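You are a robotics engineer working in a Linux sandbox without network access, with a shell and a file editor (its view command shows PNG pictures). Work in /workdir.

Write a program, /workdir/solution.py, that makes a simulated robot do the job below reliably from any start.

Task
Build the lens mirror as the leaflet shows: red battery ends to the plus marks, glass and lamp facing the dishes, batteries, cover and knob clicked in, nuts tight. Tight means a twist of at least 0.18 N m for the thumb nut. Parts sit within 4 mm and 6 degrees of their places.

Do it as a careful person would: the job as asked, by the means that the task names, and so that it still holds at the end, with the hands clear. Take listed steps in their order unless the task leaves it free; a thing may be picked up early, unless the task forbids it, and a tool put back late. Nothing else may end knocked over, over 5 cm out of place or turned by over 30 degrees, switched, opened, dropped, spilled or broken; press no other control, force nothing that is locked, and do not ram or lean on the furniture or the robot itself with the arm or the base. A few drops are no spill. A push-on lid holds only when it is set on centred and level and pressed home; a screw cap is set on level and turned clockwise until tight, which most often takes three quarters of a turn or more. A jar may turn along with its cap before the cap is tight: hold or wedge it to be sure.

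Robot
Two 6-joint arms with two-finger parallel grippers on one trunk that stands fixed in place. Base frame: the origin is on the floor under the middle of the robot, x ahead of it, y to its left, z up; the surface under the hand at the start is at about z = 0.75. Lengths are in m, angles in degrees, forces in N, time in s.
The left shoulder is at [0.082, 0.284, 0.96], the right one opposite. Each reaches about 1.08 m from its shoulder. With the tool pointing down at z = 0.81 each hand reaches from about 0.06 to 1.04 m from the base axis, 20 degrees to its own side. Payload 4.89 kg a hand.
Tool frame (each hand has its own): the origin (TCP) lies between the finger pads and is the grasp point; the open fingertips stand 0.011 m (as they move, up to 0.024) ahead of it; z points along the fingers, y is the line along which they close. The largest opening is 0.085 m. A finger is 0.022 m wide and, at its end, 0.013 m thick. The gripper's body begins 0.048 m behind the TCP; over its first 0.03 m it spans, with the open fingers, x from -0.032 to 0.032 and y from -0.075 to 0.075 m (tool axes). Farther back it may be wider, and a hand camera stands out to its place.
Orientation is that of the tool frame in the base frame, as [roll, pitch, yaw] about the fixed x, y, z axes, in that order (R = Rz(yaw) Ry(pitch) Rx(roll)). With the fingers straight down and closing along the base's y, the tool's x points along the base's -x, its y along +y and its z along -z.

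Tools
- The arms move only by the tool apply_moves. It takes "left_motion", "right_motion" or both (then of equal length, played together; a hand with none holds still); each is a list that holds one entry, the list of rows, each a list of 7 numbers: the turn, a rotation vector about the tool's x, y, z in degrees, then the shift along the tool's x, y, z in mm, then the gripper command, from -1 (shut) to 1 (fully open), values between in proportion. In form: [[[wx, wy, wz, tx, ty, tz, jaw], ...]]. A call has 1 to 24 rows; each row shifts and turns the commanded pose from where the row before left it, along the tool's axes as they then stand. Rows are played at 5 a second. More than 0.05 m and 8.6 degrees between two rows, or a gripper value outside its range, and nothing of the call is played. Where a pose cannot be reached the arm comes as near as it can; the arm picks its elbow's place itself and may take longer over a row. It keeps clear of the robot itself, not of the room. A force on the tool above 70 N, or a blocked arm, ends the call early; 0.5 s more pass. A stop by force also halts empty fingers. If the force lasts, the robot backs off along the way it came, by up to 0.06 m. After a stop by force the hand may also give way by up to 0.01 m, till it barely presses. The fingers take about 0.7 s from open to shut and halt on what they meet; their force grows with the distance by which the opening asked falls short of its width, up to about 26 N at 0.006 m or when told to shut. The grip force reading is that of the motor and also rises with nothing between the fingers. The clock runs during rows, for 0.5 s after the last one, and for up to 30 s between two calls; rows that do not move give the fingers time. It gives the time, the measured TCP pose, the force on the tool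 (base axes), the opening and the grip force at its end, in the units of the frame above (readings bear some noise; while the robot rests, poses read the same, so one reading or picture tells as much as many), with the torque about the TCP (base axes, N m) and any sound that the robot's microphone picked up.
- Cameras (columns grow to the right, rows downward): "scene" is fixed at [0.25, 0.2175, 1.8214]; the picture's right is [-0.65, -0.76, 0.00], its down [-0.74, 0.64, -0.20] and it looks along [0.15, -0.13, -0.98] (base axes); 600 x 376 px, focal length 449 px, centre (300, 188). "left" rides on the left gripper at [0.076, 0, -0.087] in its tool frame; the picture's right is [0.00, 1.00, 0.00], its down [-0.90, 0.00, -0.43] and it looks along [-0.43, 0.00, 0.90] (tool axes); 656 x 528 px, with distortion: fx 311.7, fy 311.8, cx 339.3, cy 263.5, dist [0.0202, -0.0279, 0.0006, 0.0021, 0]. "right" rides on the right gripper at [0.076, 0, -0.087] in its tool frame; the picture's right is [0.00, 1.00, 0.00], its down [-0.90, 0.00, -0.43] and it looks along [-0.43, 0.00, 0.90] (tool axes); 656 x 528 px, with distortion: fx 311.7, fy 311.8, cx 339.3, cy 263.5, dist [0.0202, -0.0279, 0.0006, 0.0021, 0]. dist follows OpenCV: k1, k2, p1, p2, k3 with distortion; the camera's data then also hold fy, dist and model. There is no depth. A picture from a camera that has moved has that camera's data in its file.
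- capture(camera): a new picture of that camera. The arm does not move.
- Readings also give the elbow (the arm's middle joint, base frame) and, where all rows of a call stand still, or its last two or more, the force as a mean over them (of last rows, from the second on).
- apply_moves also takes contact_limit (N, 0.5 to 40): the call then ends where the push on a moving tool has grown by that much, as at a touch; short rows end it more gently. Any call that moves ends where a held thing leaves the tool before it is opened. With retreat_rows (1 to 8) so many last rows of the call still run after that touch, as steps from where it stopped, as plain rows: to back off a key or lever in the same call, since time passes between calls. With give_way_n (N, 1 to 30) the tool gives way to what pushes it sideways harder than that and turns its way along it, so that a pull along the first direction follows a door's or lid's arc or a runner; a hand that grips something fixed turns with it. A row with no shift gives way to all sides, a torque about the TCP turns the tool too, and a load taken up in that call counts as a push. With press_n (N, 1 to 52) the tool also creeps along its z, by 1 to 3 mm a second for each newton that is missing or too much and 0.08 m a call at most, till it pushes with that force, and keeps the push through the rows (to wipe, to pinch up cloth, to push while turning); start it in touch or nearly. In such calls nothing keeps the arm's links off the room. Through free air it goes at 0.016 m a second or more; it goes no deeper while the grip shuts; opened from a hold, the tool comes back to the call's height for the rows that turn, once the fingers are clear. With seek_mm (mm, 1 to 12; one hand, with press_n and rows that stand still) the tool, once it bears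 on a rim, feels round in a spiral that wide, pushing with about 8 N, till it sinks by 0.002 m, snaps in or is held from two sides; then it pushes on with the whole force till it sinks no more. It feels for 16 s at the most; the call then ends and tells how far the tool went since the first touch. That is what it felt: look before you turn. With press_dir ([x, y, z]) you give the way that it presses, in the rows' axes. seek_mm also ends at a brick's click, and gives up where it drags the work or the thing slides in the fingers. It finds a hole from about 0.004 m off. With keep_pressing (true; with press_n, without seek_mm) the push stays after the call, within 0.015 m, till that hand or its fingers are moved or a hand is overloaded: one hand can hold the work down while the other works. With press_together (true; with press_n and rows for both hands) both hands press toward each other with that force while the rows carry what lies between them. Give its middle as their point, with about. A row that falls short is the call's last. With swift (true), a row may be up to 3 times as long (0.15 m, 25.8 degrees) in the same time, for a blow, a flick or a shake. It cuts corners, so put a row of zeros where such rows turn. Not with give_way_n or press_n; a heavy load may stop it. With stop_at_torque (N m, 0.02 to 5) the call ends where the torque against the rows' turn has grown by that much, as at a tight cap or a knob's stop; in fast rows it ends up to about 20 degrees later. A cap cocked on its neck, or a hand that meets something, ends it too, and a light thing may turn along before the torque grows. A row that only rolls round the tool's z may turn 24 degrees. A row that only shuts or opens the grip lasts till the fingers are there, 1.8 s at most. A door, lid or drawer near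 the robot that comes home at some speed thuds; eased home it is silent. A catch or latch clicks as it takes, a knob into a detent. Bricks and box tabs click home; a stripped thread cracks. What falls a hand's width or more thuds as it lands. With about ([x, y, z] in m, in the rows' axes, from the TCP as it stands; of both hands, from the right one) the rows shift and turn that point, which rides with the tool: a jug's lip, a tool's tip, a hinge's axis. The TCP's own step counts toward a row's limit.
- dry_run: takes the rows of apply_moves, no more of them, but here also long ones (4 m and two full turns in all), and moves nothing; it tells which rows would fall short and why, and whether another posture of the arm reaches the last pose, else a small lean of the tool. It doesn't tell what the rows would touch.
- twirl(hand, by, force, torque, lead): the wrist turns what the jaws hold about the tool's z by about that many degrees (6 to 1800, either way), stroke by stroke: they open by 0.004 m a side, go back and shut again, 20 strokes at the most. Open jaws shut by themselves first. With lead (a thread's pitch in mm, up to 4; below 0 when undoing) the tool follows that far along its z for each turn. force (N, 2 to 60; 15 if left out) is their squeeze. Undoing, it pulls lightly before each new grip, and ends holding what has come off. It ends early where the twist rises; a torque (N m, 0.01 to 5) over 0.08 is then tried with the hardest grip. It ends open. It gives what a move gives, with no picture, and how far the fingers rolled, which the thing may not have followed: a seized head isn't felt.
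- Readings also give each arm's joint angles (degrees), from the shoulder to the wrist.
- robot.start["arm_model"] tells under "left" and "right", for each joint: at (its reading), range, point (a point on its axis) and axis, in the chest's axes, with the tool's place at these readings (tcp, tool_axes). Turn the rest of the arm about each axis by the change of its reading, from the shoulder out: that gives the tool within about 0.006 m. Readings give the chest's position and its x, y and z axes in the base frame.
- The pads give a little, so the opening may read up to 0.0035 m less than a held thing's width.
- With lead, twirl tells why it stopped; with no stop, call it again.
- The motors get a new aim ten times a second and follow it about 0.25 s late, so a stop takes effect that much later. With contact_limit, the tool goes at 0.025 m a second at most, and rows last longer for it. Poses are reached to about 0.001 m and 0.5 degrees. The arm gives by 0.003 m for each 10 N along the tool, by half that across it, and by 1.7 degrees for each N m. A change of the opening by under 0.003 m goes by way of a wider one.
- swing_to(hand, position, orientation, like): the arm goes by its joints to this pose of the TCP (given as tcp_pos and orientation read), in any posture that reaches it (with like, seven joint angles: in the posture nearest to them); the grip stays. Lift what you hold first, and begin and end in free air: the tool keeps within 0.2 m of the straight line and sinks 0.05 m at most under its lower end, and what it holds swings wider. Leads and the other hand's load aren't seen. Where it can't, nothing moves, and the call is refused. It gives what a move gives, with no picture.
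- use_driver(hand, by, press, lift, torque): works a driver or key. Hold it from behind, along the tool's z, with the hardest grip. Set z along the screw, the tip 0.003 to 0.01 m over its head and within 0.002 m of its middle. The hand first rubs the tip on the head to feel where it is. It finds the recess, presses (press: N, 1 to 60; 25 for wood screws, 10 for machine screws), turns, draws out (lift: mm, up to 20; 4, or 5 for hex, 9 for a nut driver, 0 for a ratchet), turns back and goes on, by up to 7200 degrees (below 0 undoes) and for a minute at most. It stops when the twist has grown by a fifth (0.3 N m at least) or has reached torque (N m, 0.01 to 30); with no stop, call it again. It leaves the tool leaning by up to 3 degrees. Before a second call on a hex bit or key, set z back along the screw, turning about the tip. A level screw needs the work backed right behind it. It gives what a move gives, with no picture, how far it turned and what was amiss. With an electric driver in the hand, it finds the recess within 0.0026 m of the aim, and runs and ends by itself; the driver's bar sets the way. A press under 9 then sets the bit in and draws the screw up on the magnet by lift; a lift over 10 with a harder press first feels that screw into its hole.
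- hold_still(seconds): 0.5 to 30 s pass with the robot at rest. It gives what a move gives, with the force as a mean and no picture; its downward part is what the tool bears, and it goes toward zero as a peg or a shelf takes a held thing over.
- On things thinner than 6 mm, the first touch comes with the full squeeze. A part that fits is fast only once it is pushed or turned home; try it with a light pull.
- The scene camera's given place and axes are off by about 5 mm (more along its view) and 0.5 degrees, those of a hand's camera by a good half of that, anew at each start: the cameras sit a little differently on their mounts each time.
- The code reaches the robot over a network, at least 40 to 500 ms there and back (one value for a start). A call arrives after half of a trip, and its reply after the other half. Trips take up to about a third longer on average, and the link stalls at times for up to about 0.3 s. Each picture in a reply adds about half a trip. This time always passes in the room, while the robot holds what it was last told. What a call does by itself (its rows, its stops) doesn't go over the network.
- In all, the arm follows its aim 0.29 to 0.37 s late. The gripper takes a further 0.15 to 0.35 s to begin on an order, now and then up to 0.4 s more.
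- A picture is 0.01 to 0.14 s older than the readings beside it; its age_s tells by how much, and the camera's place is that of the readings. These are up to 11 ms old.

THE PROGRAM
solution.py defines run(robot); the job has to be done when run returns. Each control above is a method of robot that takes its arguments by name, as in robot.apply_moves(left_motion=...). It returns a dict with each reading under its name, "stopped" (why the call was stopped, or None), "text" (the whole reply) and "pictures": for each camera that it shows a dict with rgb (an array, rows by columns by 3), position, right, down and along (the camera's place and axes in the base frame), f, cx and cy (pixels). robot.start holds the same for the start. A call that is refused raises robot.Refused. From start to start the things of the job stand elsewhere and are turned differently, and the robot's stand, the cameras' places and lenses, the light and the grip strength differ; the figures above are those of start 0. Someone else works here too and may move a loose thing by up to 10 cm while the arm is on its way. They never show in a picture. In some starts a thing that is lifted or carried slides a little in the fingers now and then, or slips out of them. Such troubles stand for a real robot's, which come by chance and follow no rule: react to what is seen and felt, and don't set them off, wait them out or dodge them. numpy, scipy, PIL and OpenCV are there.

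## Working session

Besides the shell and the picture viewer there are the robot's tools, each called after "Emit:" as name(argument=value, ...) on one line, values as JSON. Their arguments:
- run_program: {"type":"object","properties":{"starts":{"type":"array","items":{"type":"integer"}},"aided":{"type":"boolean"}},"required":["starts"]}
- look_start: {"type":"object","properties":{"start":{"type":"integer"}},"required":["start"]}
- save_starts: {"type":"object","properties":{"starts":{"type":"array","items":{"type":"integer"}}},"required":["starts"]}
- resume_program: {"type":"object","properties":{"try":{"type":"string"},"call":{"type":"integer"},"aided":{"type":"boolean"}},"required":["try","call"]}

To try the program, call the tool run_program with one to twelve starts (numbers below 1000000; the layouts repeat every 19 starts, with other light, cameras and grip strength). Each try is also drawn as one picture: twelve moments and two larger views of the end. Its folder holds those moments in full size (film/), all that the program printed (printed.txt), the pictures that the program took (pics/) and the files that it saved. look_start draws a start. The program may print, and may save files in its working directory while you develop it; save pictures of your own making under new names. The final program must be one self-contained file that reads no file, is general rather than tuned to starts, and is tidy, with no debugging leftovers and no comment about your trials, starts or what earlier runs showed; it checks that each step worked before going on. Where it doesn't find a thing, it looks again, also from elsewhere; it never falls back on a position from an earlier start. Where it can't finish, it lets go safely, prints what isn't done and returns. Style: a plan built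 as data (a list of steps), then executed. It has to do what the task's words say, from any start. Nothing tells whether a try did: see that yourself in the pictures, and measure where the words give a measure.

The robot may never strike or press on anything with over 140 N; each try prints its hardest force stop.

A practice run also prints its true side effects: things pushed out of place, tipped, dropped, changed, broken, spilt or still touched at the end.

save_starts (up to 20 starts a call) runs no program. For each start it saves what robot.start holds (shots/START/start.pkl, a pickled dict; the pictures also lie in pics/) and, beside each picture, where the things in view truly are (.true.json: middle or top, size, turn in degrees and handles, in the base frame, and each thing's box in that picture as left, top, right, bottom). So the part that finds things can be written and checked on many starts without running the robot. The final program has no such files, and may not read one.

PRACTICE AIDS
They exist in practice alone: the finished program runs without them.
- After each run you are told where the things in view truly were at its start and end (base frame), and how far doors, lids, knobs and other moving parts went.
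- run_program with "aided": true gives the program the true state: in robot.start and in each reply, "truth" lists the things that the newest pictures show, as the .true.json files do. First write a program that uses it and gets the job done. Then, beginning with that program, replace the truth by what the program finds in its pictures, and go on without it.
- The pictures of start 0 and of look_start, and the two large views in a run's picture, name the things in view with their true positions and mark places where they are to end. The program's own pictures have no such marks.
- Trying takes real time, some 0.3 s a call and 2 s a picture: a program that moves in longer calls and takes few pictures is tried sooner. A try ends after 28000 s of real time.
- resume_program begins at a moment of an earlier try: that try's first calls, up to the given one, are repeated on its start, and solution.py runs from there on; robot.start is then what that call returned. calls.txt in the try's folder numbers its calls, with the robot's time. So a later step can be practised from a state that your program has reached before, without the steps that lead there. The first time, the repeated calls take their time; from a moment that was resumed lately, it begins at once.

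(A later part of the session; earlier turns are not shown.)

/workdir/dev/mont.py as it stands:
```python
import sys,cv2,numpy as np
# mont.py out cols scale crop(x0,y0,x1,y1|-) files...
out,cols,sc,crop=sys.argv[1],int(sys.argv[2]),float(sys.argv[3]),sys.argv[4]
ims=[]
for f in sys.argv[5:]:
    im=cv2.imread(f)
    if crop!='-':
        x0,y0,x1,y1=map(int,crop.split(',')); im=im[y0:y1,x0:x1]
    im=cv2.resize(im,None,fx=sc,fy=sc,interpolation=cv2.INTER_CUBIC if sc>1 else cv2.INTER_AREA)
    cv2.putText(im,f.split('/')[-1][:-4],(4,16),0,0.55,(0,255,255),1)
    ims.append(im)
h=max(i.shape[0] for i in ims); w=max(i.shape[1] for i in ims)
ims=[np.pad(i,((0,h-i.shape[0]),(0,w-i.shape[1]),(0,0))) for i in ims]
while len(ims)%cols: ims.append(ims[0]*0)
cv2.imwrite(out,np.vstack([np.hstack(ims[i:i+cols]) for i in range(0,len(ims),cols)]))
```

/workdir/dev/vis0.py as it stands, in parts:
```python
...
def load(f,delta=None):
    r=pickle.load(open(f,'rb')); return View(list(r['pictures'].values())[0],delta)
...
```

Emit:
run_program(starts=[1,4,6,12], aided=true)

```text
start 1: the program ran to its end; ended at 127 s after 85 calls; force stops 0; side effects: none; picture: runs/007_start1/film.png
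truly, at the start (base frame, m): grooved post middle [0.468, 0.284, 0.853], turned -90.0 degrees; lens dish middle [0.252, -0.015, 0.764], turned 136.0 degrees; grooved post middle [0.468, 0.214, 0.853], turned -90.0 degrees; lens dish middle [0.567, -0.114, 0.758], turned 164.0 degrees; round mirror middle [0.468, -0.183, 0.819], turned -90.0 degrees; lamp bar middle [0.405, -0.303, 0.76], turned 6.0 degrees; battery middle [0.373, 0.396, 0.757], turned -94.0 degrees; battery middle [0.281, 0.285, 0.763], turned 98.0 degrees; battery middle [0.594, 0.135, 0.757], turned 167.0 degrees; thumb nut middle [0.216, 0.092, 0.757], turned 126.0 degrees; thumb nut middle [0.262, 0.412, 0.757], turned 157.0 degrees; battery cover middle [0.451, 0.373, 0.762], turned 63.0 degrees; dimmer knob middle [0.505, -0.216, 0.763], turned 157.0 degrees; mirror leaflet middle [0.742, 0.076, 0.883], turned -81.0 degrees; wipes box middle [0.413, 0.53, 0.758], turned -95.0 degrees; mirror foot middle [0.373, 0.029, 0.775], turned -90.0 degrees
truly, at the end (base frame, m): grooved post middle [0.469, 0.284, 0.853], turned -90.0 degrees; lens dish middle [0.252, -0.015, 0.763], turned 136.0 degrees; grooved post middle [0.468, 0.214, 0.853], turned -90.0 degrees; lens dish middle [0.567, -0.114, 0.758], turned 164.0 degrees; round mirror middle [0.407, -0.183, 0.772], turned -90.0 degrees; lamp bar middle [0.405, -0.303, 0.759], turned 6.0 degrees; battery middle [0.373, 0.396, 0.757], turned -94.0 degrees; battery middle [0.594, 0.135, 0.757], turned 167.0 degrees; thumb nut middle [0.216, 0.092, 0.757], turned 126.0 degrees; thumb nut middle [0.262, 0.412, 0.757], turned 157.0 degrees; battery cover middle [0.451, 0.373, 0.762], turned 63.0 degrees; dimmer knob middle [0.505, -0.216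, 0.763], turned 157.0 degrees; mirror foot middle [0.373, 0.029, 0.775], turned -90.0 degrees; long peg middle [0.493, -0.435, 0.795], turned -90.0 degrees; mirror board middle [0.383, 0.029, 0.766], turned -90.0 degrees; mirror leaflet middle [0.742, 0.076, 0.883], turned -81.0 degrees
99
   REL p0 69.5 None [([-0.0, -0.0, -64.0], -90.0, 0)] 0.0199
   REL p0 71.0 None [([0.0, -0.0, -64.0], -90.0, 0)] 0.0199
   REL p0 72.5 None [([0.0, 0.0, -63.0], -90.0, 0)] 0.0199
   REL p0 74.8 None [([-0.0, 0.0, -64.0], -90.0, 0)] 0.0199
   REL p0 76.2 None [([0.0, 0.0, -64.0], -90.0, 0)] 0.0199
   fine [[-0.1, 0.0, 0.3]]
  touch ['stopped in row 8 (left hand): TOUCH'] [0.468, 0.2844, 0.9171] [179.7, 0.1, 89.7] f [0.8, 0.5, -0.2] t [0.0, 0.02, 0.01] gap 0.0199
   REL p0 79.8 stopped in row 8 (left hand): the force on the tool changed by as much as was asked; the commanded pose now lies on the row's line, as far along as the tool got [([0.0, -0.0, -63.0], -90.0, 0)] 0.0199
  grip 0.036 [] [0.4679, 0.2844, 0.9171] [179.7, 0.1, 89.7] f [0.1, -0.3, 0.4] t [-0.01, 0.01, 0.01] gap 0.0364
   resync [-0.2 -1.4  2.5]
  grip 0 [] [0.4673, 0.2484, 0.9688] [179.8, 0.3, -0.4] f [0.7, -0.3, -0.6] t [-0.01, 0.0, -0.02] gap 0.0
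   REL p1 92.0 None [([1.0, -34.0, -116.0], -90.0, 0)] 0.0
   resync [34.4 34.4  0.1]
   REL p1 94.0 None [([-34.0, 35.0, -97.0], -90.0, 0)] 0.0
  LOST [] [0.5028, 0.2488, 0.9501] [-179.8, 0.2, -0.4] f [-0.7, 0.3, 0.2] t [-0.02, 0.04, 0.01] gap 0.0
   REL p1 96.4 None [([-34.0, 35.0, -97.0], -90.0, 0)] 0.0
  after [] [0.5028, 0.2488, 0.9501] [-179.8, 0.2, -0.4] f [-0.1, 0.8, 0.1] t [-0.01, 0.01, 0.01] gap 0.0
  grip 0.036 [] [0.5028, 0.2488, 0.95] [-179.8, 0.2, -0.4] f [-0.2, -0.5, 0.1] t [-0.02, 0.04, 0.0] gap 0.0359
   resync [ 6.  -1.8  3. ]
  grip 0 [] [0.4721, -0.1842, 0.8727] [178.8, 0.1, -90.1] f [-5.7, -0.3, 1.3] t [-0.04, 0.59, 0.01] gap 0.0119
   REL m 110.7 None [([-2.0, 1.0, -53.0], -90.0, 2)] 0.0119
   REL m 111.8 None [([0.0, 1.0, -53.0], -90.0, 0)] 0.0119
   REL m 113.3 None [([-0.0, 1.0, -53.0], -90.0, 0)] 0.0119
   REL m 114.5 None [([-0.0, 1.0, -53.0], -90.0, 0)] 0.0119
   REL m 116.6 None [([-0.0, 1.0, -53.0], -90.0, 0)] 0.0119
   REL m 118.1 None [([-1.0, 1.0, -53.0], -90.0, 0)] 0.0119
   fine [[4.0, 1.6, 3.4], [1.1, 1.1, 1.3]]
  touch ['stopped in row 6 (right hand): TOUCH'] [0.4724, -0.1844, 0.8868] [180.0, 0.1, -89.7] f [-1.5, 0.6, 0.3] t [-0.02, 0.01, 0.0] gap 0.0119
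   REL m 123.2 stopped in row 6 (right hand): the force on the tool changed by as much as was asked; the commanded pose now lies on the row's line, as far along as the tool got [([-0.0, 1.0, -54.0], -90.0, 0)] 0.0119
  grip 0.036 [] [0.4723, -0.1844, 0.8868] [180.0, 0.1, -89.7] f [-0.2, 0.5, 0.2] t [-0.02, 0.02, -0.02] gap 0.0365
   resync [-1.2  1.7  1.9]

start 4: the program ran to its end; ended at 123 s after 87 calls; force stops 0; side effects: none; picture: runs/007_start4/film.png
truly, at the start (base frame, m): grooved post middle [0.568, 0.234, 0.853], turned -90.0 degrees; lens dish middle [0.338, -0.209, 0.761], turned 118.0 degrees; grooved post middle [0.568, 0.164, 0.853], turned -90.0 degrees; lens dish middle [0.632, -0.238, 0.758], turned 42.0 degrees; round mirror middle [0.568, -0.233, 0.819], turned -90.0 degrees; lamp bar middle [0.476, -0.233, 0.763], turned -90.0 degrees; battery middle [0.583, 0.312, 0.757], turned -109.0 degrees; battery middle [0.653, 0.243, 0.757], turned 9.0 degrees; battery middle [0.439, 0.315, 0.757], turned -19.0 degrees; thumb nut middle [0.577, 0.073, 0.763], turned -85.0 degrees; thumb nut middle [0.637, -0.147, 0.757], turned 70.0 degrees; battery cover middle [0.506, 0.223, 0.764], turned 76.0 degrees; dimmer knob middle [0.336, -0.278, 0.757], turned 6.0 degrees; long peg middle [0.593, -0.485, 0.795], turned -90.0 degrees; short peg middle [0.518, -0.5, 0.78], turned -90.0 degrees; long peg middle [0.593, -0.545, 0.795], turned -90.0 degrees
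truly, at the end (base frame, m): grooved post middle [0.568, 0.234, 0.853], turned -90.0 degrees; lens dish middle [0.338, -0.209, 0.761], turned 118.0 degrees; grooved post middle [0.568, 0.164, 0.853], turned -90.0 degrees; lens dish middle [0.632, -0.238, 0.758], turned 42.0 degrees; round mirror middle [0.567, -0.234, 0.819], turned -90.0 degrees; lamp bar middle [0.476, -0.233, 0.763], turned -90.0 degrees; battery middle [0.583, 0.312, 0.757], turned -109.0 degrees; battery middle [0.653, 0.243, 0.757], turned 9.0 degrees; battery middle [0.439, 0.315, 0.757], turned -19.0 degrees; thumb nut middle [0.577, 0.073, 0.763], turned -85.0 degrees; thumb nut middle [0.637, -0.147, 0.757], turned 70.0 degrees; battery cover middle [0.506, 0.223, 0.764], turned 76.0 degrees; dimmer knob middle [0.336, -0.278, 0.757], turned 6.0 degrees; mirror foot middle [0.473, -0.021, 0.775], turned -90.0 degrees; long peg middle [0.593, -0.485, 0.795], turned -90.0 degrees; mirror board middle [0.483, -0.021, 0.766], turned -90.0 degrees
8 None [([0.0, -1.0, -61.0], -90.0, 0)] 0.02
   REL p0 67.2 None [([0.0, -1.0, -62.0], -90.0, 0)] 0.02
   REL p0 68.6 None [([0.0, -1.0, -62.0], -90.0, 0)] 0.02
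   REL p0 70.6 None [([0.0, -0.0, -62.0], -90.0, 0)] 0.02
   REL p0 72.0 None [([0.0, -1.0, -62.0], -90.0, 0)] 0.02
   fine [[0.5, -0.6, -0.3], [0.6, -0.6, -0.3]]
  touch ['stopped in row 8 (left hand): TOUCH'] [0.5683, 0.2344, 0.9153] [179.9, 0.0, 90.0] f [0.3, -0.4, 0.5] t [0.03, -0.04, 0.01] gap 0.02
   REL p0 77.7 stopped in row 8 (left hand): the force on the tool changed by as much as was asked; the commanded pose now lies on the row's line, as far along as the tool got [([-0.0, -0.0, -62.0], -90.0, 0)] 0.02
  grip 0.036 [] [0.5683, 0.2344, 0.9153] [179.9, 0.0, 90.0] f [0.5, -0.1, -0.7] t [-0.04, 0.0, -0.01] gap 0.036
   resync [-0.5 -1.2  0.5]
  grip 0 [] [0.5677, 0.1957, 0.9701] [-179.7, 0.1, -5.6] f [-0.1, -0.5, -0.1] t [-0.01, 0.01, 0.0] gap 0.0
   REL p1 89.9 None [([0.0, -32.0, -116.0], -90.0, 1)] 0.0
   resync [30.2 28.1  0.1]
   REL p1 91.8 None [([-31.0, -28.0, -97.0], -90.0, 0)] 0.0
  LOST [] [0.5986, 0.1925, 0.9501] [-179.7, 0.1, -5.2] f [0.1, -0.7, -0.4] t [0.0, 0.02, -0.01] gap 0.0
   REL p1 94.0 None [([-31.0, -28.0, -97.0], -90.0, 0)] 0.0
  after [] [0.5986, 0.1925, 0.9501] [-179.7, 0.1, -5.2] f [-0.3, -0.3, 0.3] t [0.01, 0.03, 0.01] gap 0.0
  grip 0.036 [] [0.5977, 0.1931, 0.9502] [-179.7, 0.1, -5.2] f [-0.1, 0.3, 0.7] t [-0.01, -0.03, 0.0] gap 0.0363
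   resync [-2.2  1.6 -1.2]
  grip 0 [] [0.5663, -0.231, 0.8687] [-179.8, 0.1, -90.0] f [1.3, 0.5, 0.6] t [-0.01, -0.08, 0.0] gap 0.0119
   REL m 107.7 None [([1.0, -2.0, -49.0], -90.0, 1)] 0.0119
   REL m 108.7 None [([0.0, -2.0, -49.0], -90.0, 0)] 0.0119
   REL m 110.1 None [([-0.0, -2.0, -49.0], -90.0, 1)] 0.0119
   REL m 111.3 None [([1.0, -2.0, -49.0], -90.0, 0)] 0.0119
   REL m 113.1 None [([0.0, -2.0, -49.0], -90.0, 0)] 0.0119
   REL m 114.5 None [([0.0, -2.0, -49.0], -90.0, 0)] 0.0119
   fine [[1.1, 0.7, -1.3], [0.4, -0.3, -0.2]]
  touch ['stopped in row 6 (right hand): TOUCH'] [0.5668, -0.2316, 0.8827] [179.8, 0.0, -90.0] f [0.0, 0.6, -0.2] t [0.02, 0.01, 0.01] gap 0.0119
   REL m 119.4 stopped in row 6 (right hand): the force on the tool changed by as much as was asked; the commanded pose now lies on the row's line, as far along as the tool got [([0.0, -2.0, -50.0], -90.0, 0)] 0.0119
  grip 0.036 [] [0.5668, -0.2316, 0.8827] [179.8, 0.0, -90.0] f [1.0, 0.2, 0.5] t [0.03, 0.01, 0.02] gap 0.0361
   resync [ 1.  -1.   0.1]

start 6: the program ran to its end; ended at 110 s after 85 calls; force stops 0; side effects: none; picture: runs/007_start6/film.png
truly, at the start (base frame, m): grooved post middle [0.568, 0.184, 0.853], turned -90.0 degrees; lens dish middle [0.341, -0.042, 0.761], turned 93.0 degrees; grooved post middle [0.568, 0.114, 0.853], turned -90.0 degrees; lens dish middle [0.591, 0.035, 0.764], turned -144.0 degrees; round mirror middle [0.568, -0.283, 0.819], turned -90.0 degrees; lamp bar middle [0.456, -0.425, 0.757], turned 176.0 degrees; battery middle [0.501, 0.224, 0.763], turned 97.0 degrees; battery middle [0.502, 0.29, 0.757], turned 1.0 degrees; battery middle [0.568, -0.06, 0.763], turned 175.0 degrees; thumb nut middle [0.438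, 0.232, 0.763], turned -124.0 degrees; thumb nut middle [0.635, 0.162, 0.757], turned -124.0 degrees; battery cover middle [0.622, -0.157, 0.763], turned -97.0 degrees; dimmer knob middle [0.601, -0.238, 0.763], turned 5.0 degrees; mirror leaflet middle [0.84, -0.061, 0.883], turned -99.0 degrees; wipes box middle [0.513, 0.43, 0.758], turned -95.0 degrees; mirror foot middle [0.473, -0.071, 0.775], turned -90.0 degrees
truly, at the end (base frame, m): grooved post middle [0.568, 0.184, 0.853], turned -90.0 degrees; lens dish middle [0.341, -0.042, 0.761], turned 93.0 degrees; grooved post middle [0.568, 0.113, 0.853], turned -90.0 degrees; lens dish middle [0.591, 0.035, 0.764], turned -144.0 degrees; round mirror middle [0.568, -0.283, 0.819], turned -90.0 degrees; lamp bar middle [0.456, -0.425, 0.757], turned 176.0 degrees; battery middle [0.501, 0.221, 0.763], turned 97.0 degrees; battery middle [0.502, 0.29, 0.757], turned 1.0 degrees; battery middle [0.567, -0.06, 0.763], turned 175.0 degrees; thumb nut middle [0.438, 0.232, 0.763], turned -124.0 degrees; thumb nut middle [0.635, 0.162, 0.757], turned -124.0 degrees; battery cover middle [0.622, -0.157, 0.763], turned -97.0 degrees; dimmer knob middle [0.601, -0.238, 0.763], turned 5.0 degrees; mirror foot middle [0.473, -0.071, 0.775], turned -90.0 degrees; long peg middle [0.593, -0.535, 0.795], turned -90.0 degrees; mirror board middle [0.483, -0.071, 0.766], turned -90.0 degrees
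 [([0.0, -1.0, -63.0], -90.0, 0)] 0.0199
   REL p0 63.5 None [([-0.0, -1.0, -62.0], -90.0, 0)] 0.0199
   REL p0 64.8 None [([-0.0, -2.0, -63.0], -90.0, 0)] 0.0199
   REL p0 66.3 None [([-0.0, -1.0, -62.0], -90.0, 0)] 0.0199
   REL p0 67.7 None [([0.0, -2.0, -63.0], -90.0, 0)] 0.0199
   fine [[-0.2, 0.2, 0.2]]
  touch ['stopped in row 8 (left hand): TOUCH'] [0.5673, 0.1849, 0.9159] [180.0, 0.2, 89.8] f [0.2, 0.6, 0.2] t [0.02, -0.01, 0.01] gap 0.0199
   REL p0 71.1 stopped in row 8 (left hand): the force on the tool changed by as much as was asked; the commanded pose now lies on the row's line, as far along as the tool got [([1.0, -1.0, -62.0], -90.0, 0)] 0.0199
  grip 0.036 [] [0.5673, 0.1849, 0.9159] [180.0, 0.2, 89.8] f [-0.2, -0.1, -0.4] t [-0.01, 0.04, -0.02] gap 0.0362
   resync [-0.5 -0.6 -0.2]
  grip 0 [] [0.569, 0.1437, 0.9699] [-179.6, 0.1, -10.6] f [0.8, 0.5, -1.0] t [0.03, 0.02, 0.0] gap 0.0001
   REL p1 82.4 None [([-1.0, -31.0, -117.0], -90.0, 0)] 0.0001
   resync [29.  23.3  0.4]
   REL p1 83.3 None [([-29.0, -25.0, -97.0], -90.0, 0)] 0.0001
  LOST [] [0.5974, 0.1377, 0.9504] [-179.6, 0.2, -10.6] f [0.0, 0.7, 0.1] t [0.01, 0.04, 0.0] gap 0.0001
   REL p1 85.1 None [([-29.0, -25.0, -97.0], -90.0, 0)] 0.0001
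  after [] [0.5973, 0.1378, 0.9503] [-179.7, 0.1, -10.6] f [0.8, -0.2, 0.7] t [0.01, 0.01, 0.01] gap 0.0001
  grip 0.036 [] [0.5973, 0.1378, 0.9503] [-179.7, 0.1, -10.6] f [0.4, -0.6, 0.5] t [0.02, -0.02, 0.01] gap 0.036
   resync [ 0.1 -0.2  1.9]
  grip 0 [] [0.5685, -0.2828, 0.8719] [-179.9, 0.2, -90.2] f [-0.7, -0.1, 0.4] t [0.0, 0.0, -0.03] gap 0.0119
   REL m 97.0 None [([-1.0, -0.0, -52.0], -90.0, 0)] 0.0119
   REL m 97.9 None [([-0.0, 0.0, -52.0], -90.0, 0)] 0.0119
   REL m 99.2 None [([0.0, 0.0, -52.0], -90.0, 0)] 0.0119
   REL m 100.3 None [([0.0, 1.0, -52.0], -90.0, 0)] 0.0119
   REL m 101.7 None [([-1.0, 0.0, -53.0], -90.0, 0)] 0.0119
   REL m 103.0 None [([0.0, 0.0, -52.0], -90.0, 0)] 0.0119
   fine [[0.4, 0.2, -0.2], [0.5, 0.2, -0.3]]
  touch ['stopped in row 6 (right hand): TOUCH'] [0.5684, -0.283, 0.8859] [179.6, 0.0, -89.7] f [0.4, 0.5, 0.2] t [-0.01, 0.0, 0.04] gap 0.0119
   REL m 107.4 stopped in row 6 (right hand): the force on the tool changed by as much as was asked; the commanded pose now lies on the row's line, as far along as the tool got [([-0.0, 0.0, -53.0], -90.0, 1)] 0.0119
  grip 0.036 [] [0.5684, -0.2829, 0.8859] [179.6, 0.0, -89.7] f [-0.8, -0.9, -0.7] t [0.03, 0.0, 0.01] gap 0.0366
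   resync [-0.5 -0.3  0. ]

start 12: the program ran to its end; ended at 119 s after 87 calls; force stops 0; side effects: none; picture: runs/007_start12/film.png
truly, at the start (base frame, m): grooved post middle [0.668, 0.134, 0.853], turned -90.0 degrees; lens dish middle [0.733, -0.238, 0.758], turned 13.0 degrees; grooved post middle [0.668, 0.064, 0.853], turned -90.0 degrees; lens dish middle [0.471, -0.157, 0.764], turned -179.0 degrees; round mirror middle [0.668, -0.333, 0.819], turned -90.0 degrees; lamp bar middle [0.538, -0.392, 0.763], turned 171.0 degrees; battery middle [0.582, 0.21, 0.76], turned 170.0 degrees; battery middle [0.538, 0.208, 0.76], turned -27.0 degrees; battery middle [0.644, 0.199, 0.757], turned -98.0 degrees; thumb nut middle [0.448, -0.013, 0.76], turned 165.0 degrees; thumb nut middle [0.419, 0.183, 0.757], turned -23.0 degrees; battery cover middle [0.755, 0.016, 0.76], turned -9.0 degrees; dimmer knob middle [0.414, -0.152, 0.757], turned 122.0 degrees; wipes box middle [0.613, 0.38, 0.758], turned -95.0 degrees; lens box middle [0.508, 0.385, 0.759], turned -86.0 degrees; mirror foot middle [0.573, -0.121, 0.775], turned -90.0 degrees
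truly, at the end (base frame, m): grooved post middle [0.668, 0.134, 0.853], turned -90.0 degrees; lens dish middle [0.733, -0.238, 0.758], turned 13.0 degrees; grooved post middle [0.668, 0.065, 0.853], turned -90.0 degrees; lens dish middle [0.471, -0.157, 0.764], turned -179.0 degrees; round mirror middle [0.668, -0.334, 0.82], turned -90.0 degrees; lamp bar middle [0.538, -0.392, 0.763], turned 171.0 degrees; battery middle [0.582, 0.21, 0.76], turned 170.0 degrees; battery middle [0.538, 0.208, 0.76], turned -27.0 degrees; battery middle [0.644, 0.199, 0.757], turned -98.0 degrees; thumb nut middle [0.448, -0.013, 0.76], turned 165.0 degrees; thumb nut middle [0.419, 0.183, 0.757], turned -23.0 degrees; battery cover middle [0.755, 0.016, 0.76], turned -9.0 degrees; dimmer knob middle [0.414, -0.152, 0.757], turned 122.0 degrees; mirror foot middle [0.573, -0.121, 0.775], turned -90.0 degrees; long peg middle [0.693, -0.585, 0.795], turned -90.0 degrees; mirror board middle [0.583, -0.121, 0.766], turned -90.0 degrees
truly, parts that move: brown mailer right inner wall turns from 90 (shut) to 0 (open) degrees: -0 at the start, -0 to -0 on the way, -0 at the end
 65.0 None [([1.0, -10.0, -94.0], -90.0, 6)] 0.0
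  LOST [] [0.6675, 0.1346, 0.9477] [179.8, -0.1, 90.2] f [-0.6, 3.9, -0.5] t [0.1, -0.02, -0.01] gap 0.0
   REL p0 67.0 None [([0.0, -10.0, -94.0], -90.0, 7)] 0.0
  after [] [0.668, 0.1338, 0.9479] [179.7, 0.0, 90.2] f [0.7, 3.3, -0.2] t [0.09, -0.01, 0.02] gap 0.0
  grip 0.036 [] [0.668, 0.1338, 0.948] [179.7, 0.1, 90.2] f [0.4, 0.3, -0.6] t [0.01, 0.02, 0.01] gap 0.0363
  grip 0 [] [0.6678, 0.0643, 0.9137] [179.9, 0.2, -90.0] f [-0.3, -1.1, 0.1] t [-0.01, 0.03, 0.0] gap 0.0197
   REL p1 80.6 None [([0.0, -0.0, -61.0], -90.0, 0)] 0.0197
   REL p1 81.5 None [([1.0, -1.0, -60.0], -90.0, 0)] 0.0197
   REL p1 82.8 None [([0.0, -0.0, -60.0], -90.0, 0)] 0.0197
   REL p1 84.1 None [([-0.0, -1.0, -60.0], -90.0, 0)] 0.0197
   REL p1 85.7 None [([-0.0, -1.0, -60.0], -90.0, 0)] 0.0197
   REL p1 87.0 None [([0.0, -0.0, -60.0], -90.0, 0)] 0.0197
   fine [[0.1, 0.9, 0.4], [0.0, 0.9, 0.3]]
  touch ['stopped in row 8 (left hand): TOUCH'] [0.6677, 0.0647, 0.9137] [179.9, 0.2, -90.0] f [-0.4, -0.5, 0.6] t [-0.03, -0.01, 0.0] gap 0.0197
   REL p1 92.3 stopped in row 8 (left hand): the force on the tool changed by as much as was asked; the commanded pose now lies on the row's line, as far along as the tool got [([0.0, 0.0, -61.0], -90.0, 0)] 0.0197
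  grip 0.036 [] [0.6677, 0.0647, 0.9137] [179.9, 0.2, -90.0] f [-0.1, -1.1, -0.4] t [0.02, -0.03, -0.05] gap 0.036
   resync [ 0.1 -1.2 -0.7]
   resync [-1.3  2.3  1.3]
  grip 0 [] [0.6672, -0.3303, 0.8713] [-179.9, 0.2, -89.9] f [0.3, -0.7, -0.5] t [-0.01, 0.02, -0.02] gap 0.0121
   REL m 105.9 None [([1.0, -3.0, -51.0], -90.0, 0)] 0.0121
   REL m 106.8 None [([-0.0, -2.0, -52.0], -90.0, 0)] 0.0121
   REL m 108.1 None [([1.0, -3.0, -51.0], -90.0, 0)] 0.0121
   REL m 109.2 None [([-0.0, -3.0, -52.0], -90.0, 0)] 0.0121
   REL m 110.7 None [([0.0, -3.0, -52.0], -90.0, 0)] 0.0121
   REL m 112.0 None [([-0.0, -3.0, -52.0], -90.0, 0)] 0.0121
   fine [[-0.8, 0.0, -0.1], [-0.7, 0.0, -0.1]]
  touch ['stopped in row 5 (right hand): TOUCH'] [0.6675, -0.3311, 0.8855] [179.7, -0.1, -89.9] f [0.2, -0.8, 0.2] t [0.01, -0.03, -0.01] gap 0.0121
   REL m 116.4 stopped in row 5 (right hand): the force on the tool changed by as much as was asked; the commanded pose now lies on the row's line, as far along as the tool got [([-0.0, -3.0, -52.0], -90.0, 0)] 0.0121
  grip 0.036 [] [0.6675, -0.3311, 0.8855] [179.7, -0.1, -89.9] f [-0.1, 0.3, 0.7] t [0.0, -0.01, -0.01] gap 0.0366
   resync [ 0.4 -0.1 -0.1]
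```

```bash
cd /workdir; for d in $(ls -d runs/*|tail -4); do echo $d $(stat -c %y $d/calls.txt); grep -E 'REL|STOP|LOST|after|Error' $d/printed.txt | cut -c1-200 | awk '{$1="";print}' | sed 's/\.0//g' | tr '\n' ';' ; echo; done
```

```text
runs/007_start1 1970-01-01 00:00:00.000000000 +0000
 p0 68.5 None [([0, -0, -63], -90, 0)] 0199; p0 69.5 None [([-0, -0, -64], -90, 0)] 0199; p0 71 None [([0, -0, -64], -90, 0)] 0199; p0 72.5 None [([0, 0, -63], -90, 0)] 0199; p0 74.8 None [([-0, 0, -64], -90, 0)] 0199; p0 76.2 None [([0, 0, -64], -90, 0)] 0199; p0 79.8 stopped in row 8 (left hand): the force on the tool changed by as much as was asked; the commanded pose now lies on the row's line, as far along as the tool got [([0, -0, -63], -9; p1 92 None [([1, -34, -116], -90, 0)] 0; p1 94 None [([-34, 35, -97], -90, 0)] 0; [] [0.5028, 0.2488, 0.9501] [-179.8, 0.2, -0.4] f [-0.7, 0.3, 0.2] t [-02, 04, 01] gap 0; p1 96.4 None [([-34, 35, -97], -90, 0)] 0; [] [0.5028, 0.2488, 0.9501] [-179.8, 0.2, -0.4] f [-0.1, 0.8, 0.1] t [-01, 01, 01] gap 0; m 110.7 None [([-2, 1, -53], -90, 2)] 0119; m 111.8 None [([0, 1, -53], -90, 0)] 0119; m 113.3 None [([-0, 1, -53], -90, 0)] 0119; m 114.5 None [([-0, 1, -53], -90, 0)] 0119; m 116.6 None [([-0, 1, -53], -90, 0)] 0119; m 118.1 None [([-1, 1, -53], -90, 0)] 0119; m 123.2 stopped in row 6 (right hand): the force on the tool changed by as much as was asked; the commanded pose now lies on the row's line, as far along as the tool got [([-0, 1, -54], -;
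runs/007_start12 1970-01-01 00:00:00.000000000 +0000
 p0 63.7 None [([1, -126, -61], -90, 0)] 0; p0 65 None [([1, -10, -94], -90, 6)] 0; [] [0.6675, 0.1346, 0.9477] [179.8, -0.1, 90.2] f [-0.6, 3.9, -0.5] t [0.1, -02, -01] gap 0; p0 67 None [([0, -10, -94], -90, 7)] 0; [] [0.668, 0.1338, 0.9479] [179.7, 0, 90.2] f [0.7, 3.3, -0.2] t [09, -01, 02] gap 0; p1 80.6 None [([0, -0, -61], -90, 0)] 0197; p1 81.5 None [([1, -1, -60], -90, 0)] 0197; p1 82.8 None [([0, -0, -60], -90, 0)] 0197; p1 84.1 None [([-0, -1, -60], -90, 0)] 0197; p1 85.7 None [([-0, -1, -60], -90, 0)] 0197; p1 87 None [([0, -0, -60], -90, 0)] 0197; p1 92.3 stopped in row 8 (left hand): the force on the tool changed by as much as was asked; the commanded pose now lies on the row's line, as far along as the tool got [([0, 0, -61], -90; m 105.9 None [([1, -3, -51], -90, 0)] 0121; m 106.8 None [([-0, -2, -52], -90, 0)] 0121; m 108.1 None [([1, -3, -51], -90, 0)] 0121; m 109.2 None [([-0, -3, -52], -90, 0)] 0121; m 110.7 None [([0, -3, -52], -90, 0)] 0121; m 112 None [([-0, -3, -52], -90, 0)] 0121; m 116.4 stopped in row 5 (right hand): the force on the tool changed by as much as was asked; the commanded pose now lies on the row's line, as far along as the tool got [([-0, -3, -52],;
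runs/007_start4 1970-01-01 00:00:00.000000000 +0000
 p0 64.7 None [([0, -1, -62], -90, 0)] 02; p0 65.8 None [([0, -1, -61], -90, 0)] 02; p0 67.2 None [([0, -1, -62], -90, 0)] 02; p0 68.6 None [([0, -1, -62], -90, 0)] 02; p0 70.6 None [([0, -0, -62], -90, 0)] 02; p0 72 None [([0, -1, -62], -90, 0)] 02; p0 77.7 stopped in row 8 (left hand): the force on the tool changed by as much as was asked; the commanded pose now lies on the row's line, as far along as the tool got [([-0, -0, -62], -; p1 89.9 None [([0, -32, -116], -90, 1)] 0; p1 91.8 None [([-31, -28, -97], -90, 0)] 0; [] [0.5986, 0.1925, 0.9501] [-179.7, 0.1, -5.2] f [0.1, -0.7, -0.4] t [0, 02, -01] gap 0; p1 94 None [([-31, -28, -97], -90, 0)] 0; [] [0.5986, 0.1925, 0.9501] [-179.7, 0.1, -5.2] f [-0.3, -0.3, 0.3] t [01, 03, 01] gap 0; m 107.7 None [([1, -2, -49], -90, 1)] 0119; m 108.7 None [([0, -2, -49], -90, 0)] 0119; m 110.1 None [([-0, -2, -49], -90, 1)] 0119; m 111.3 None [([1, -2, -49], -90, 0)] 0119; m 113.1 None [([0, -2, -49], -90, 0)] 0119; m 114.5 None [([0, -2, -49], -90, 0)] 0119; m 119.4 stopped in row 6 (right hand): the force on the tool changed by as much as was asked; the commanded pose now lies on the row's line, as far along as the tool got [([0, -2, -50], -;
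runs/007_start6 1970-01-01 00:00:00.000000000 +0000
 p0 61.2 None [([0, -1, -62], -90, 0)] 0199; p0 62.2 None [([0, -1, -63], -90, 0)] 0199; p0 63.5 None [([-0, -1, -62], -90, 0)] 0199; p0 64.8 None [([-0, -2, -63], -90, 0)] 0199; p0 66.3 None [([-0, -1, -62], -90, 0)] 0199; p0 67.7 None [([0, -2, -63], -90, 0)] 0199; p0 71.1 stopped in row 8 (left hand): the force on the tool changed by as much as was asked; the commanded pose now lies on the row's line, as far along as the tool got [([1, -1, -62], -9; p1 82.4 None [([-1, -31, -117], -90, 0)] 0001; p1 83.3 None [([-29, -25, -97], -90, 0)] 0001; [] [0.5974, 0.1377, 0.9504] [-179.6, 0.2, -10.6] f [0, 0.7, 0.1] t [01, 04, 0] gap 0001; p1 85.1 None [([-29, -25, -97], -90, 0)] 0001; [] [0.5973, 0.1378, 0.9503] [-179.7, 0.1, -10.6] f [0.8, -0.2, 0.7] t [01, 01, 01] gap 0001; m 97 None [([-1, -0, -52], -90, 0)] 0119; m 97.9 None [([-0, 0, -52], -90, 0)] 0119; m 99.2 None [([0, 0, -52], -90, 0)] 0119; m 100.3 None [([0, 1, -52], -90, 0)] 0119; m 101.7 None [([-1, 0, -53], -90, 0)] 0119; m 103 None [([0, 0, -52], -90, 0)] 0119; m 107.4 stopped in row 6 (right hand): the force on the tool changed by as much as was asked; the commanded pose now lies on the row's line, as far along as the tool got [([-0, 0, -53], -;
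```

```bash
cd /workdir; head -12 runs/007_start12/printed.txt | cut -c1-300; python3 - <<'E'
import pickle,glob
for s in (12,1):
  for n in ['first_left','first_right']+[f'{k}_{h}{i}' for h in('left','right') for k in('sv','cal') for i in range(4)]+['p0_pre','p1_pre','m_pre']:
    r=pickle.load(open(f'runs/007_start{s}/{n}.pkl','rb')); l=r['last']; h=list(r['pictures'])[0]
    ex=[x for x in l['text'].split('\n') if not x.startswith(('left_','right_','chest','clock'))]
    print(s,n,l['clock'],l[h+'_tcp_pos'],l[h+'_orientation'],l[h+'_joint angles'],[e.replace("joints allow a turn about the tool's z of",'') for e in ex])
E
```

```text
F [ 0.5734 -0.1206  0.783 ]
   resync [ -1.2 125.8  -0.6]
  grip 0 [] [0.6672, 0.2602, 0.9144] [179.7, 0.3, 90.2] f [-0.3, 0.1, -0.2] t [0.02, 0.01, -0.01] gap 0.0
   REL p0 63.7 None [([1.0, -126.0, -61.0], -90.0, 0)] 0.0
   REL p0 65.0 None [([1.0, -10.0, -94.0], -90.0, 6)] 0.0
  LOST [] [0.6675, 0.1346, 0.9477] [179.8, -0.1, 90.2] f [-0.6, 3.9, -0.5] t [0.1, -0.02, -0.01] gap 0.0
   REL p0 67.0 None [([0.0, -10.0, -94.0], -90.0, 7)] 0.0
  after [] [0.668, 0.1338, 0.9479] [179.7, 0.0, 90.2] f [0.7, 3.3, -0.2] t [0.09, -0.01, 0.02] gap 0.0
  grip 0.036 [] [0.668, 0.1338, 0.948] [179.7, 0.1, 90.2] f [0.4, 0.3, -0.6] t [0.01, 0.02, 0.01] gap 0.0363
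  grip 0 [] [0.6678, 0.0643, 0.9137] [179.9, 0.2, -90.0] f [-0.3, -1.1, 0.1] t [-0.01, 0.03, 0.0] gap 0.0197
   REL p1 80.6 None [([0.0, -0.0, -61.0], -90.0, 0)] 0.0197
   REL p1 81.5 None [([1.0, -1.0, -60.0], -90.0, 0)] 0.0197
12 first_left 2.0 [0.4561, 0.2609, 1.1298] [-180.0, -11.9, 180.0] [3.2, -4.8, 0.0, 94.3, 77.6, 89.3, 3.1] ['left : [170.0, -170.0]']
12 first_right 3.9 [0.456, -0.3398, 1.1296] [179.7, -12.1, -179.9] [-7.1, -7.6, 0.0, 96.8, 77.1, 91.2, -7.0] ['right : [180.0, -160.0]']
12 sv_left0 7.3 [0.5495, 0.2389, 1.013] [-180.0, -0.2, -180.0] [5.4, 4.7, 0.0, 104.4, 108.9, 90.0, 5.4] ['left : [180.0, -170.0]']
12 sv_left1 9.4 [0.7753, 0.2396, 0.9886] [179.9, -25.5, 180.0] [3.2, 55.2, 0.0, 27.8, 57.5, 88.7, 2.9] ['left : [170.0, -170.0]']
12 sv_left2 11.1 [0.7743, 0.1352, 0.9877] [-179.9, -25.2, 179.8] [10.3, 68.8, 0.0, 1.1, 45.0, 85.6, 9.1] ['left hand out of reach, approached as far as the arm can: row 3 (row 3: joint 3 at its end (1 is at the shoulder); short by 0.034 m and 0.0 degrees)', 'left : [180.0, -160.0]']
12 sv_left3 13.3 [0.5486, 0.1352, 1.0113] [-179.9, 0.4, 179.9] [16.5, 10.4, 0.0, 98.3, 109.0, 90.0, 16.5] ['left : [190.0, -150.0]']
12 cal_left0 15.3 [0.5319, -0.0104, 0.9164] [-179.9, 5.2, -159.9] [31.8, 24.2, 0.0, 95.7, 123.3, 94.1, 51.8] ['left : [220.0, -120.0]']
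12 cal_left1 18.6 [0.5678, 0.023, 0.9229] [179.8, -4.8, 105.1] [27.5, 27.1, 0.0, 88.5, 112.5, 93.7, -47.4] ['left : [120.0, -220.0]']
12 cal_left2 21.1 [0.5874, 0.0168, 0.9228] [180.0, -5.1, 39.9] [27.5, 27.4, 0.0, 89.3, 118.7, 94.8, -112.6] ['left : [60.0, -280.0]']
12 cal_left3 25.1 [0.6289, -0.028, 0.9091] [179.9, -39.8, 150.3] [28.0, 71.9, 0.0, 8.2, 40.4, 91.2, -1.4] ['left : [170.0, -170.0]']
12 sv_right0 31.6 [0.5498, -0.4799, 1.0134] [-179.9, -0.2, -179.9] [-22.7, 0.8, 0.0, 108.5, 109.2, 90.2, -22.8] ['right : [190.0, -150.0]']
12 sv_right1 33.7 [0.7748, -0.4805, 0.9881] [-179.9, -25.5, -179.8] [-13.6, 50.4, 0.0, 37.1, 62.6, 95.9, -12.4] ['right : [180.0, -160.0]']
12 sv_right2 35.6 [0.7743, -0.2511, 0.9891] [-179.8, -25.4, -179.9] [2.5, 54.1, 0.0, 29.7, 58.5, 89.2, 2.2] ['right : [170.0, -170.0]']
12 sv_right3 38.3 [0.5492, -0.2503, 1.0135] [180.0, 0.2, -179.9] [4.2, 4.0, 0.0, 105.2, 109.4, 90.0, 4.1] ['right : [170.0, -180.0]']
12 cal_right0 40.9 [0.5308, -0.1053, 0.9189] [179.9, 4.8, 159.9] [21.4, 15.2, 0.0, 108.4, 127.2, 93.1, 41.5] ['right : [130.0, -210.0]']
12 cal_right1 44.2 [0.5677, -0.1396, 0.9238] [-179.9, -4.9, -104.9] [17.4, 18.9, 0.0, 100.5, 116.8, 94.2, -57.6] ['right : [230.0, -110.0]']
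12 cal_right2 46.7 [0.5885, -0.1332, 0.9238] [-180.0, -4.8, -40.0] [17.3, 19.5, 0.0, 101.2, 123.3, 94.1, -122.8] ['right : [290.0, -50.0]']
12 cal_right3 50.6 [0.6293, -0.0881, 0.9092] [-179.8, -40.1, -150.4] [20.7, 52.9, 0.0, 45.6, 58.8, 95.9, -6.8] ['right : [180.0, -160.0]']
12 p0_pre 59.3 [0.6667, 0.2594, 0.9637] [179.8, 0.3, 90.1] [2.4, 20.8, 0.0, 92.0, 113.1, 89.7, -87.5] ['left : [80.0, -260.0]']
12 p1_pre 76.2 [0.6676, 0.0632, 0.9642] [179.9, 0.2, -90.0] [19.5, 31.0, 0.0, 76.5, 107.3, 90.2, 109.5] ['left : [280.0, -60.0]']
12 m_pre 101.7 [0.6677, -0.3308, 0.9218] [-179.9, 0.2, -89.8] [-4.3, 21.7, 0.0, 97.5, 119.3, 89.8, -94.5] ['right : [270.0, -80.0]']
1 first_left 2.1 [0.4559, 0.264, 1.1286] [-180.0, -11.7, 180.0] [2.8, -5.1, 0.0, 94.7, 77.9, 89.4, 2.7] ['left : [170.0, -170.0]']
1 first_right 4.6 [0.4572, -0.3403, 1.1305] [179.8, -11.8, -180.0] [-7.2, -7.6, 0.0, 96.7, 77.3, 91.3, -7.0] ['right : [180.0, -160.0]']
1 sv_left0 8.2 [0.3493, 0.3892, 1.0122] [-179.8, 0.0, 179.9] [-21.5, -32.5, 0.0, 131.9, 99.3, 89.8, -21.6] ['left : [150.0, -190.0]']
1 sv_left1 10.4 [0.5736, 0.3883, 0.9893] [-179.9, -25.5, 179.9] [-9.6, 18.9, 0.0, 87.7, 81.4, 94.1, -8.7] ['left : [160.0, -180.0]']
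1 sv_left2 12.9 [0.5756, 0.1593, 0.9888] [180.0, -25.4, 179.9] [11.3, 26.1, 0.0, 77.5, 78.7, 85.2, 10.2] ['left : [180.0, -160.0]']
1 sv_left3 15.2 [0.3482, 0.1634, 1.0121] [-179.8, 0.2, -179.9] [21.2, -15.5, 0.0, 122.7, 107.4, 89.8, 21.4] ['left : [190.0, -150.0]']
1 cal_left0 17.2 [0.3317, 0.0165, 0.915] [179.6, 5.2, -160.1] [42.5, 6.3, 0.0, 119.6, 128.1, 94.8, 62.4] ['left : [230.0, -110.0]']
1 cal_left1 20.8 [0.3683, 0.0479, 0.9237] [180.0, -4.9, 105.0] [35.9, 7.2, 0.0, 115.2, 118.6, 93.0, -39.0] ['left : [130.0, -210.0]']
1 cal_left2 23.7 [0.3883, 0.0416, 0.9231] [180.0, -4.9, 40.2] [35.9, 7.8, 0.0, 116.1, 125.1, 94.7, -103.9] ['left : [70.0, -270.0]']
1 cal_left3 27.8 [0.4295, -0.0025, 0.9099] [179.8, -39.9, 150.2] [33.9, 36.8, 0.0, 74.2, 71.2, 87.5, 3.2] ['left : [170.0, -170.0]']
1 sv_right0 34.5 [0.3492, -0.331, 1.0133] [-179.8, -0.1, -180.0] [-9.0, -30.1, 0.0, 130.7, 100.5, 90.2, -9.0] ['right : [180.0, -160.0]']
1 sv_right1 36.8 [0.5721, -0.3304, 0.9888] [-179.8, -25.6, -179.9] [-4.1, 19.6, 0.0, 86.8, 80.7, 92.0, -3.7] ['right : [170.0, -170.0]']
1 sv_right2 39.0 [0.571, -0.1005, 0.9887] [-179.6, -25.6, 180.0] [16.4, 29.1, 0.0, 73.0, 77.4, 83.4, 14.8] ['right : [160.0, -190.0]']
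1 sv_right3 41.3 [0.3485, -0.104, 1.013] [179.9, 0.2, 180.0] [29.4, -8.9, 0.0, 117.5, 108.8, 90.0, 29.4] ['right : [140.0, -200.0]']
1 cal_right0 43.7 [0.3337, 0.0412, 0.9203] [-179.8, 5.0, 159.9] [47.0, 12.2, 0.0, 111.4, 125.5, 94.6, 67.0] ['right : [100.0, -240.0]']
1 cal_right1 47.4 [0.3685, 0.0102, 0.9233] [179.9, -4.9, -105.2] [40.9, 13.2, 0.0, 107.9, 116.9, 92.7, -33.8] ['right : [200.0, -140.0]']
1 cal_right2 50.3 [0.3887, 0.0164, 0.9239] [180.0, -5.1, -40.2] [41.1, 13.6, 0.0, 108.7, 123.1, 95.0, -98.8] ['right : [270.0, -70.0]']
1 cal_right3 54.4 [0.4301, 0.0612, 0.9106] [-180.0, -39.7, -150.0] [37.7, 42.6, 0.0, 64.1, 67.2, 85.1, 5.9] ['right : [170.0, -180.0]']
1 p0_pre 63.5 [0.4688, 0.2856, 0.9678] [-179.8, 0.0, 90.1] [0.1, -5.7, 0.0, 121.8, 116.0, 90.0, -89.8] ['left : [80.0, -260.0]']
1 p1_pre 87.3 [0.4678, 0.2485, 1.0059] [179.9, 0.1, -0.3] [5.1, -6.3, 0.0, 116.3, 109.9, 89.9, -175.2] ['left : [0.0, -350.0]']
1 m_pre 105.7 [0.4763, -0.1836, 0.921] [179.9, 0.1, -90.1] [13.3, 4.8, 0.0, 119.4, 124.1, 89.9, -76.7] ['right : [250.0, -90.0]']
```

```bash
cd /workdir; d=runs/007_start6; python3 dev/mont.py tmp/a.png 3 0.8 - $d/{first_left,first_right,sv_left0,sv_left1,sv_left2,sv_right1,cal_left0,cal_left1,cal_right3}.png; python3 - <<'E'
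import pickle
s=pickle.load(open('shots/1/start.pkl','rb'))
print(s['arm_model']['left'])
E
```

```text
{'at': [-5.06, 7.79, 0.0, 96.14, 103.95, 89.98, -5.05], 'range': [[-170.0, 170.0], [-95.0, 112.0], [0.0, 0.0], [2.0, 164.0], [-66.0, 273.0], [-170.0, 170.0], [-175.0, 175.0]], 'point': [[0.06, 0.42, 0.0], [0.0722, 0.2825, 0.0], [0.0722, 0.2825, 0.0], [0.118, 0.4181, 0.4211], [0.497, 0.4517, 0.3267], [0.5082, 0.3252, 0.3267], [0.6078, 0.334, 0.2267]], 'axis': [[0.0, 0.0, -1.0], [-0.0883, 0.9961, 0.0], [0.0, 0.0, 0.0], [-0.0883, 0.9961, 0.0], [0.0883, -0.9961, 0.0], [0.9961, 0.0883, 0.0003], [-0.0003, 0.0003, 1.0]], 'slides': [False, False, False, False, False, False, False], 'tcp': [0.6079, 0.3339, 0.0847], 'tool_axes': [[-1.0, -0.0003, -0.0003], [-0.0003, 1.0, -0.0003], [0.0003, -0.0003, -1.0]]}
```

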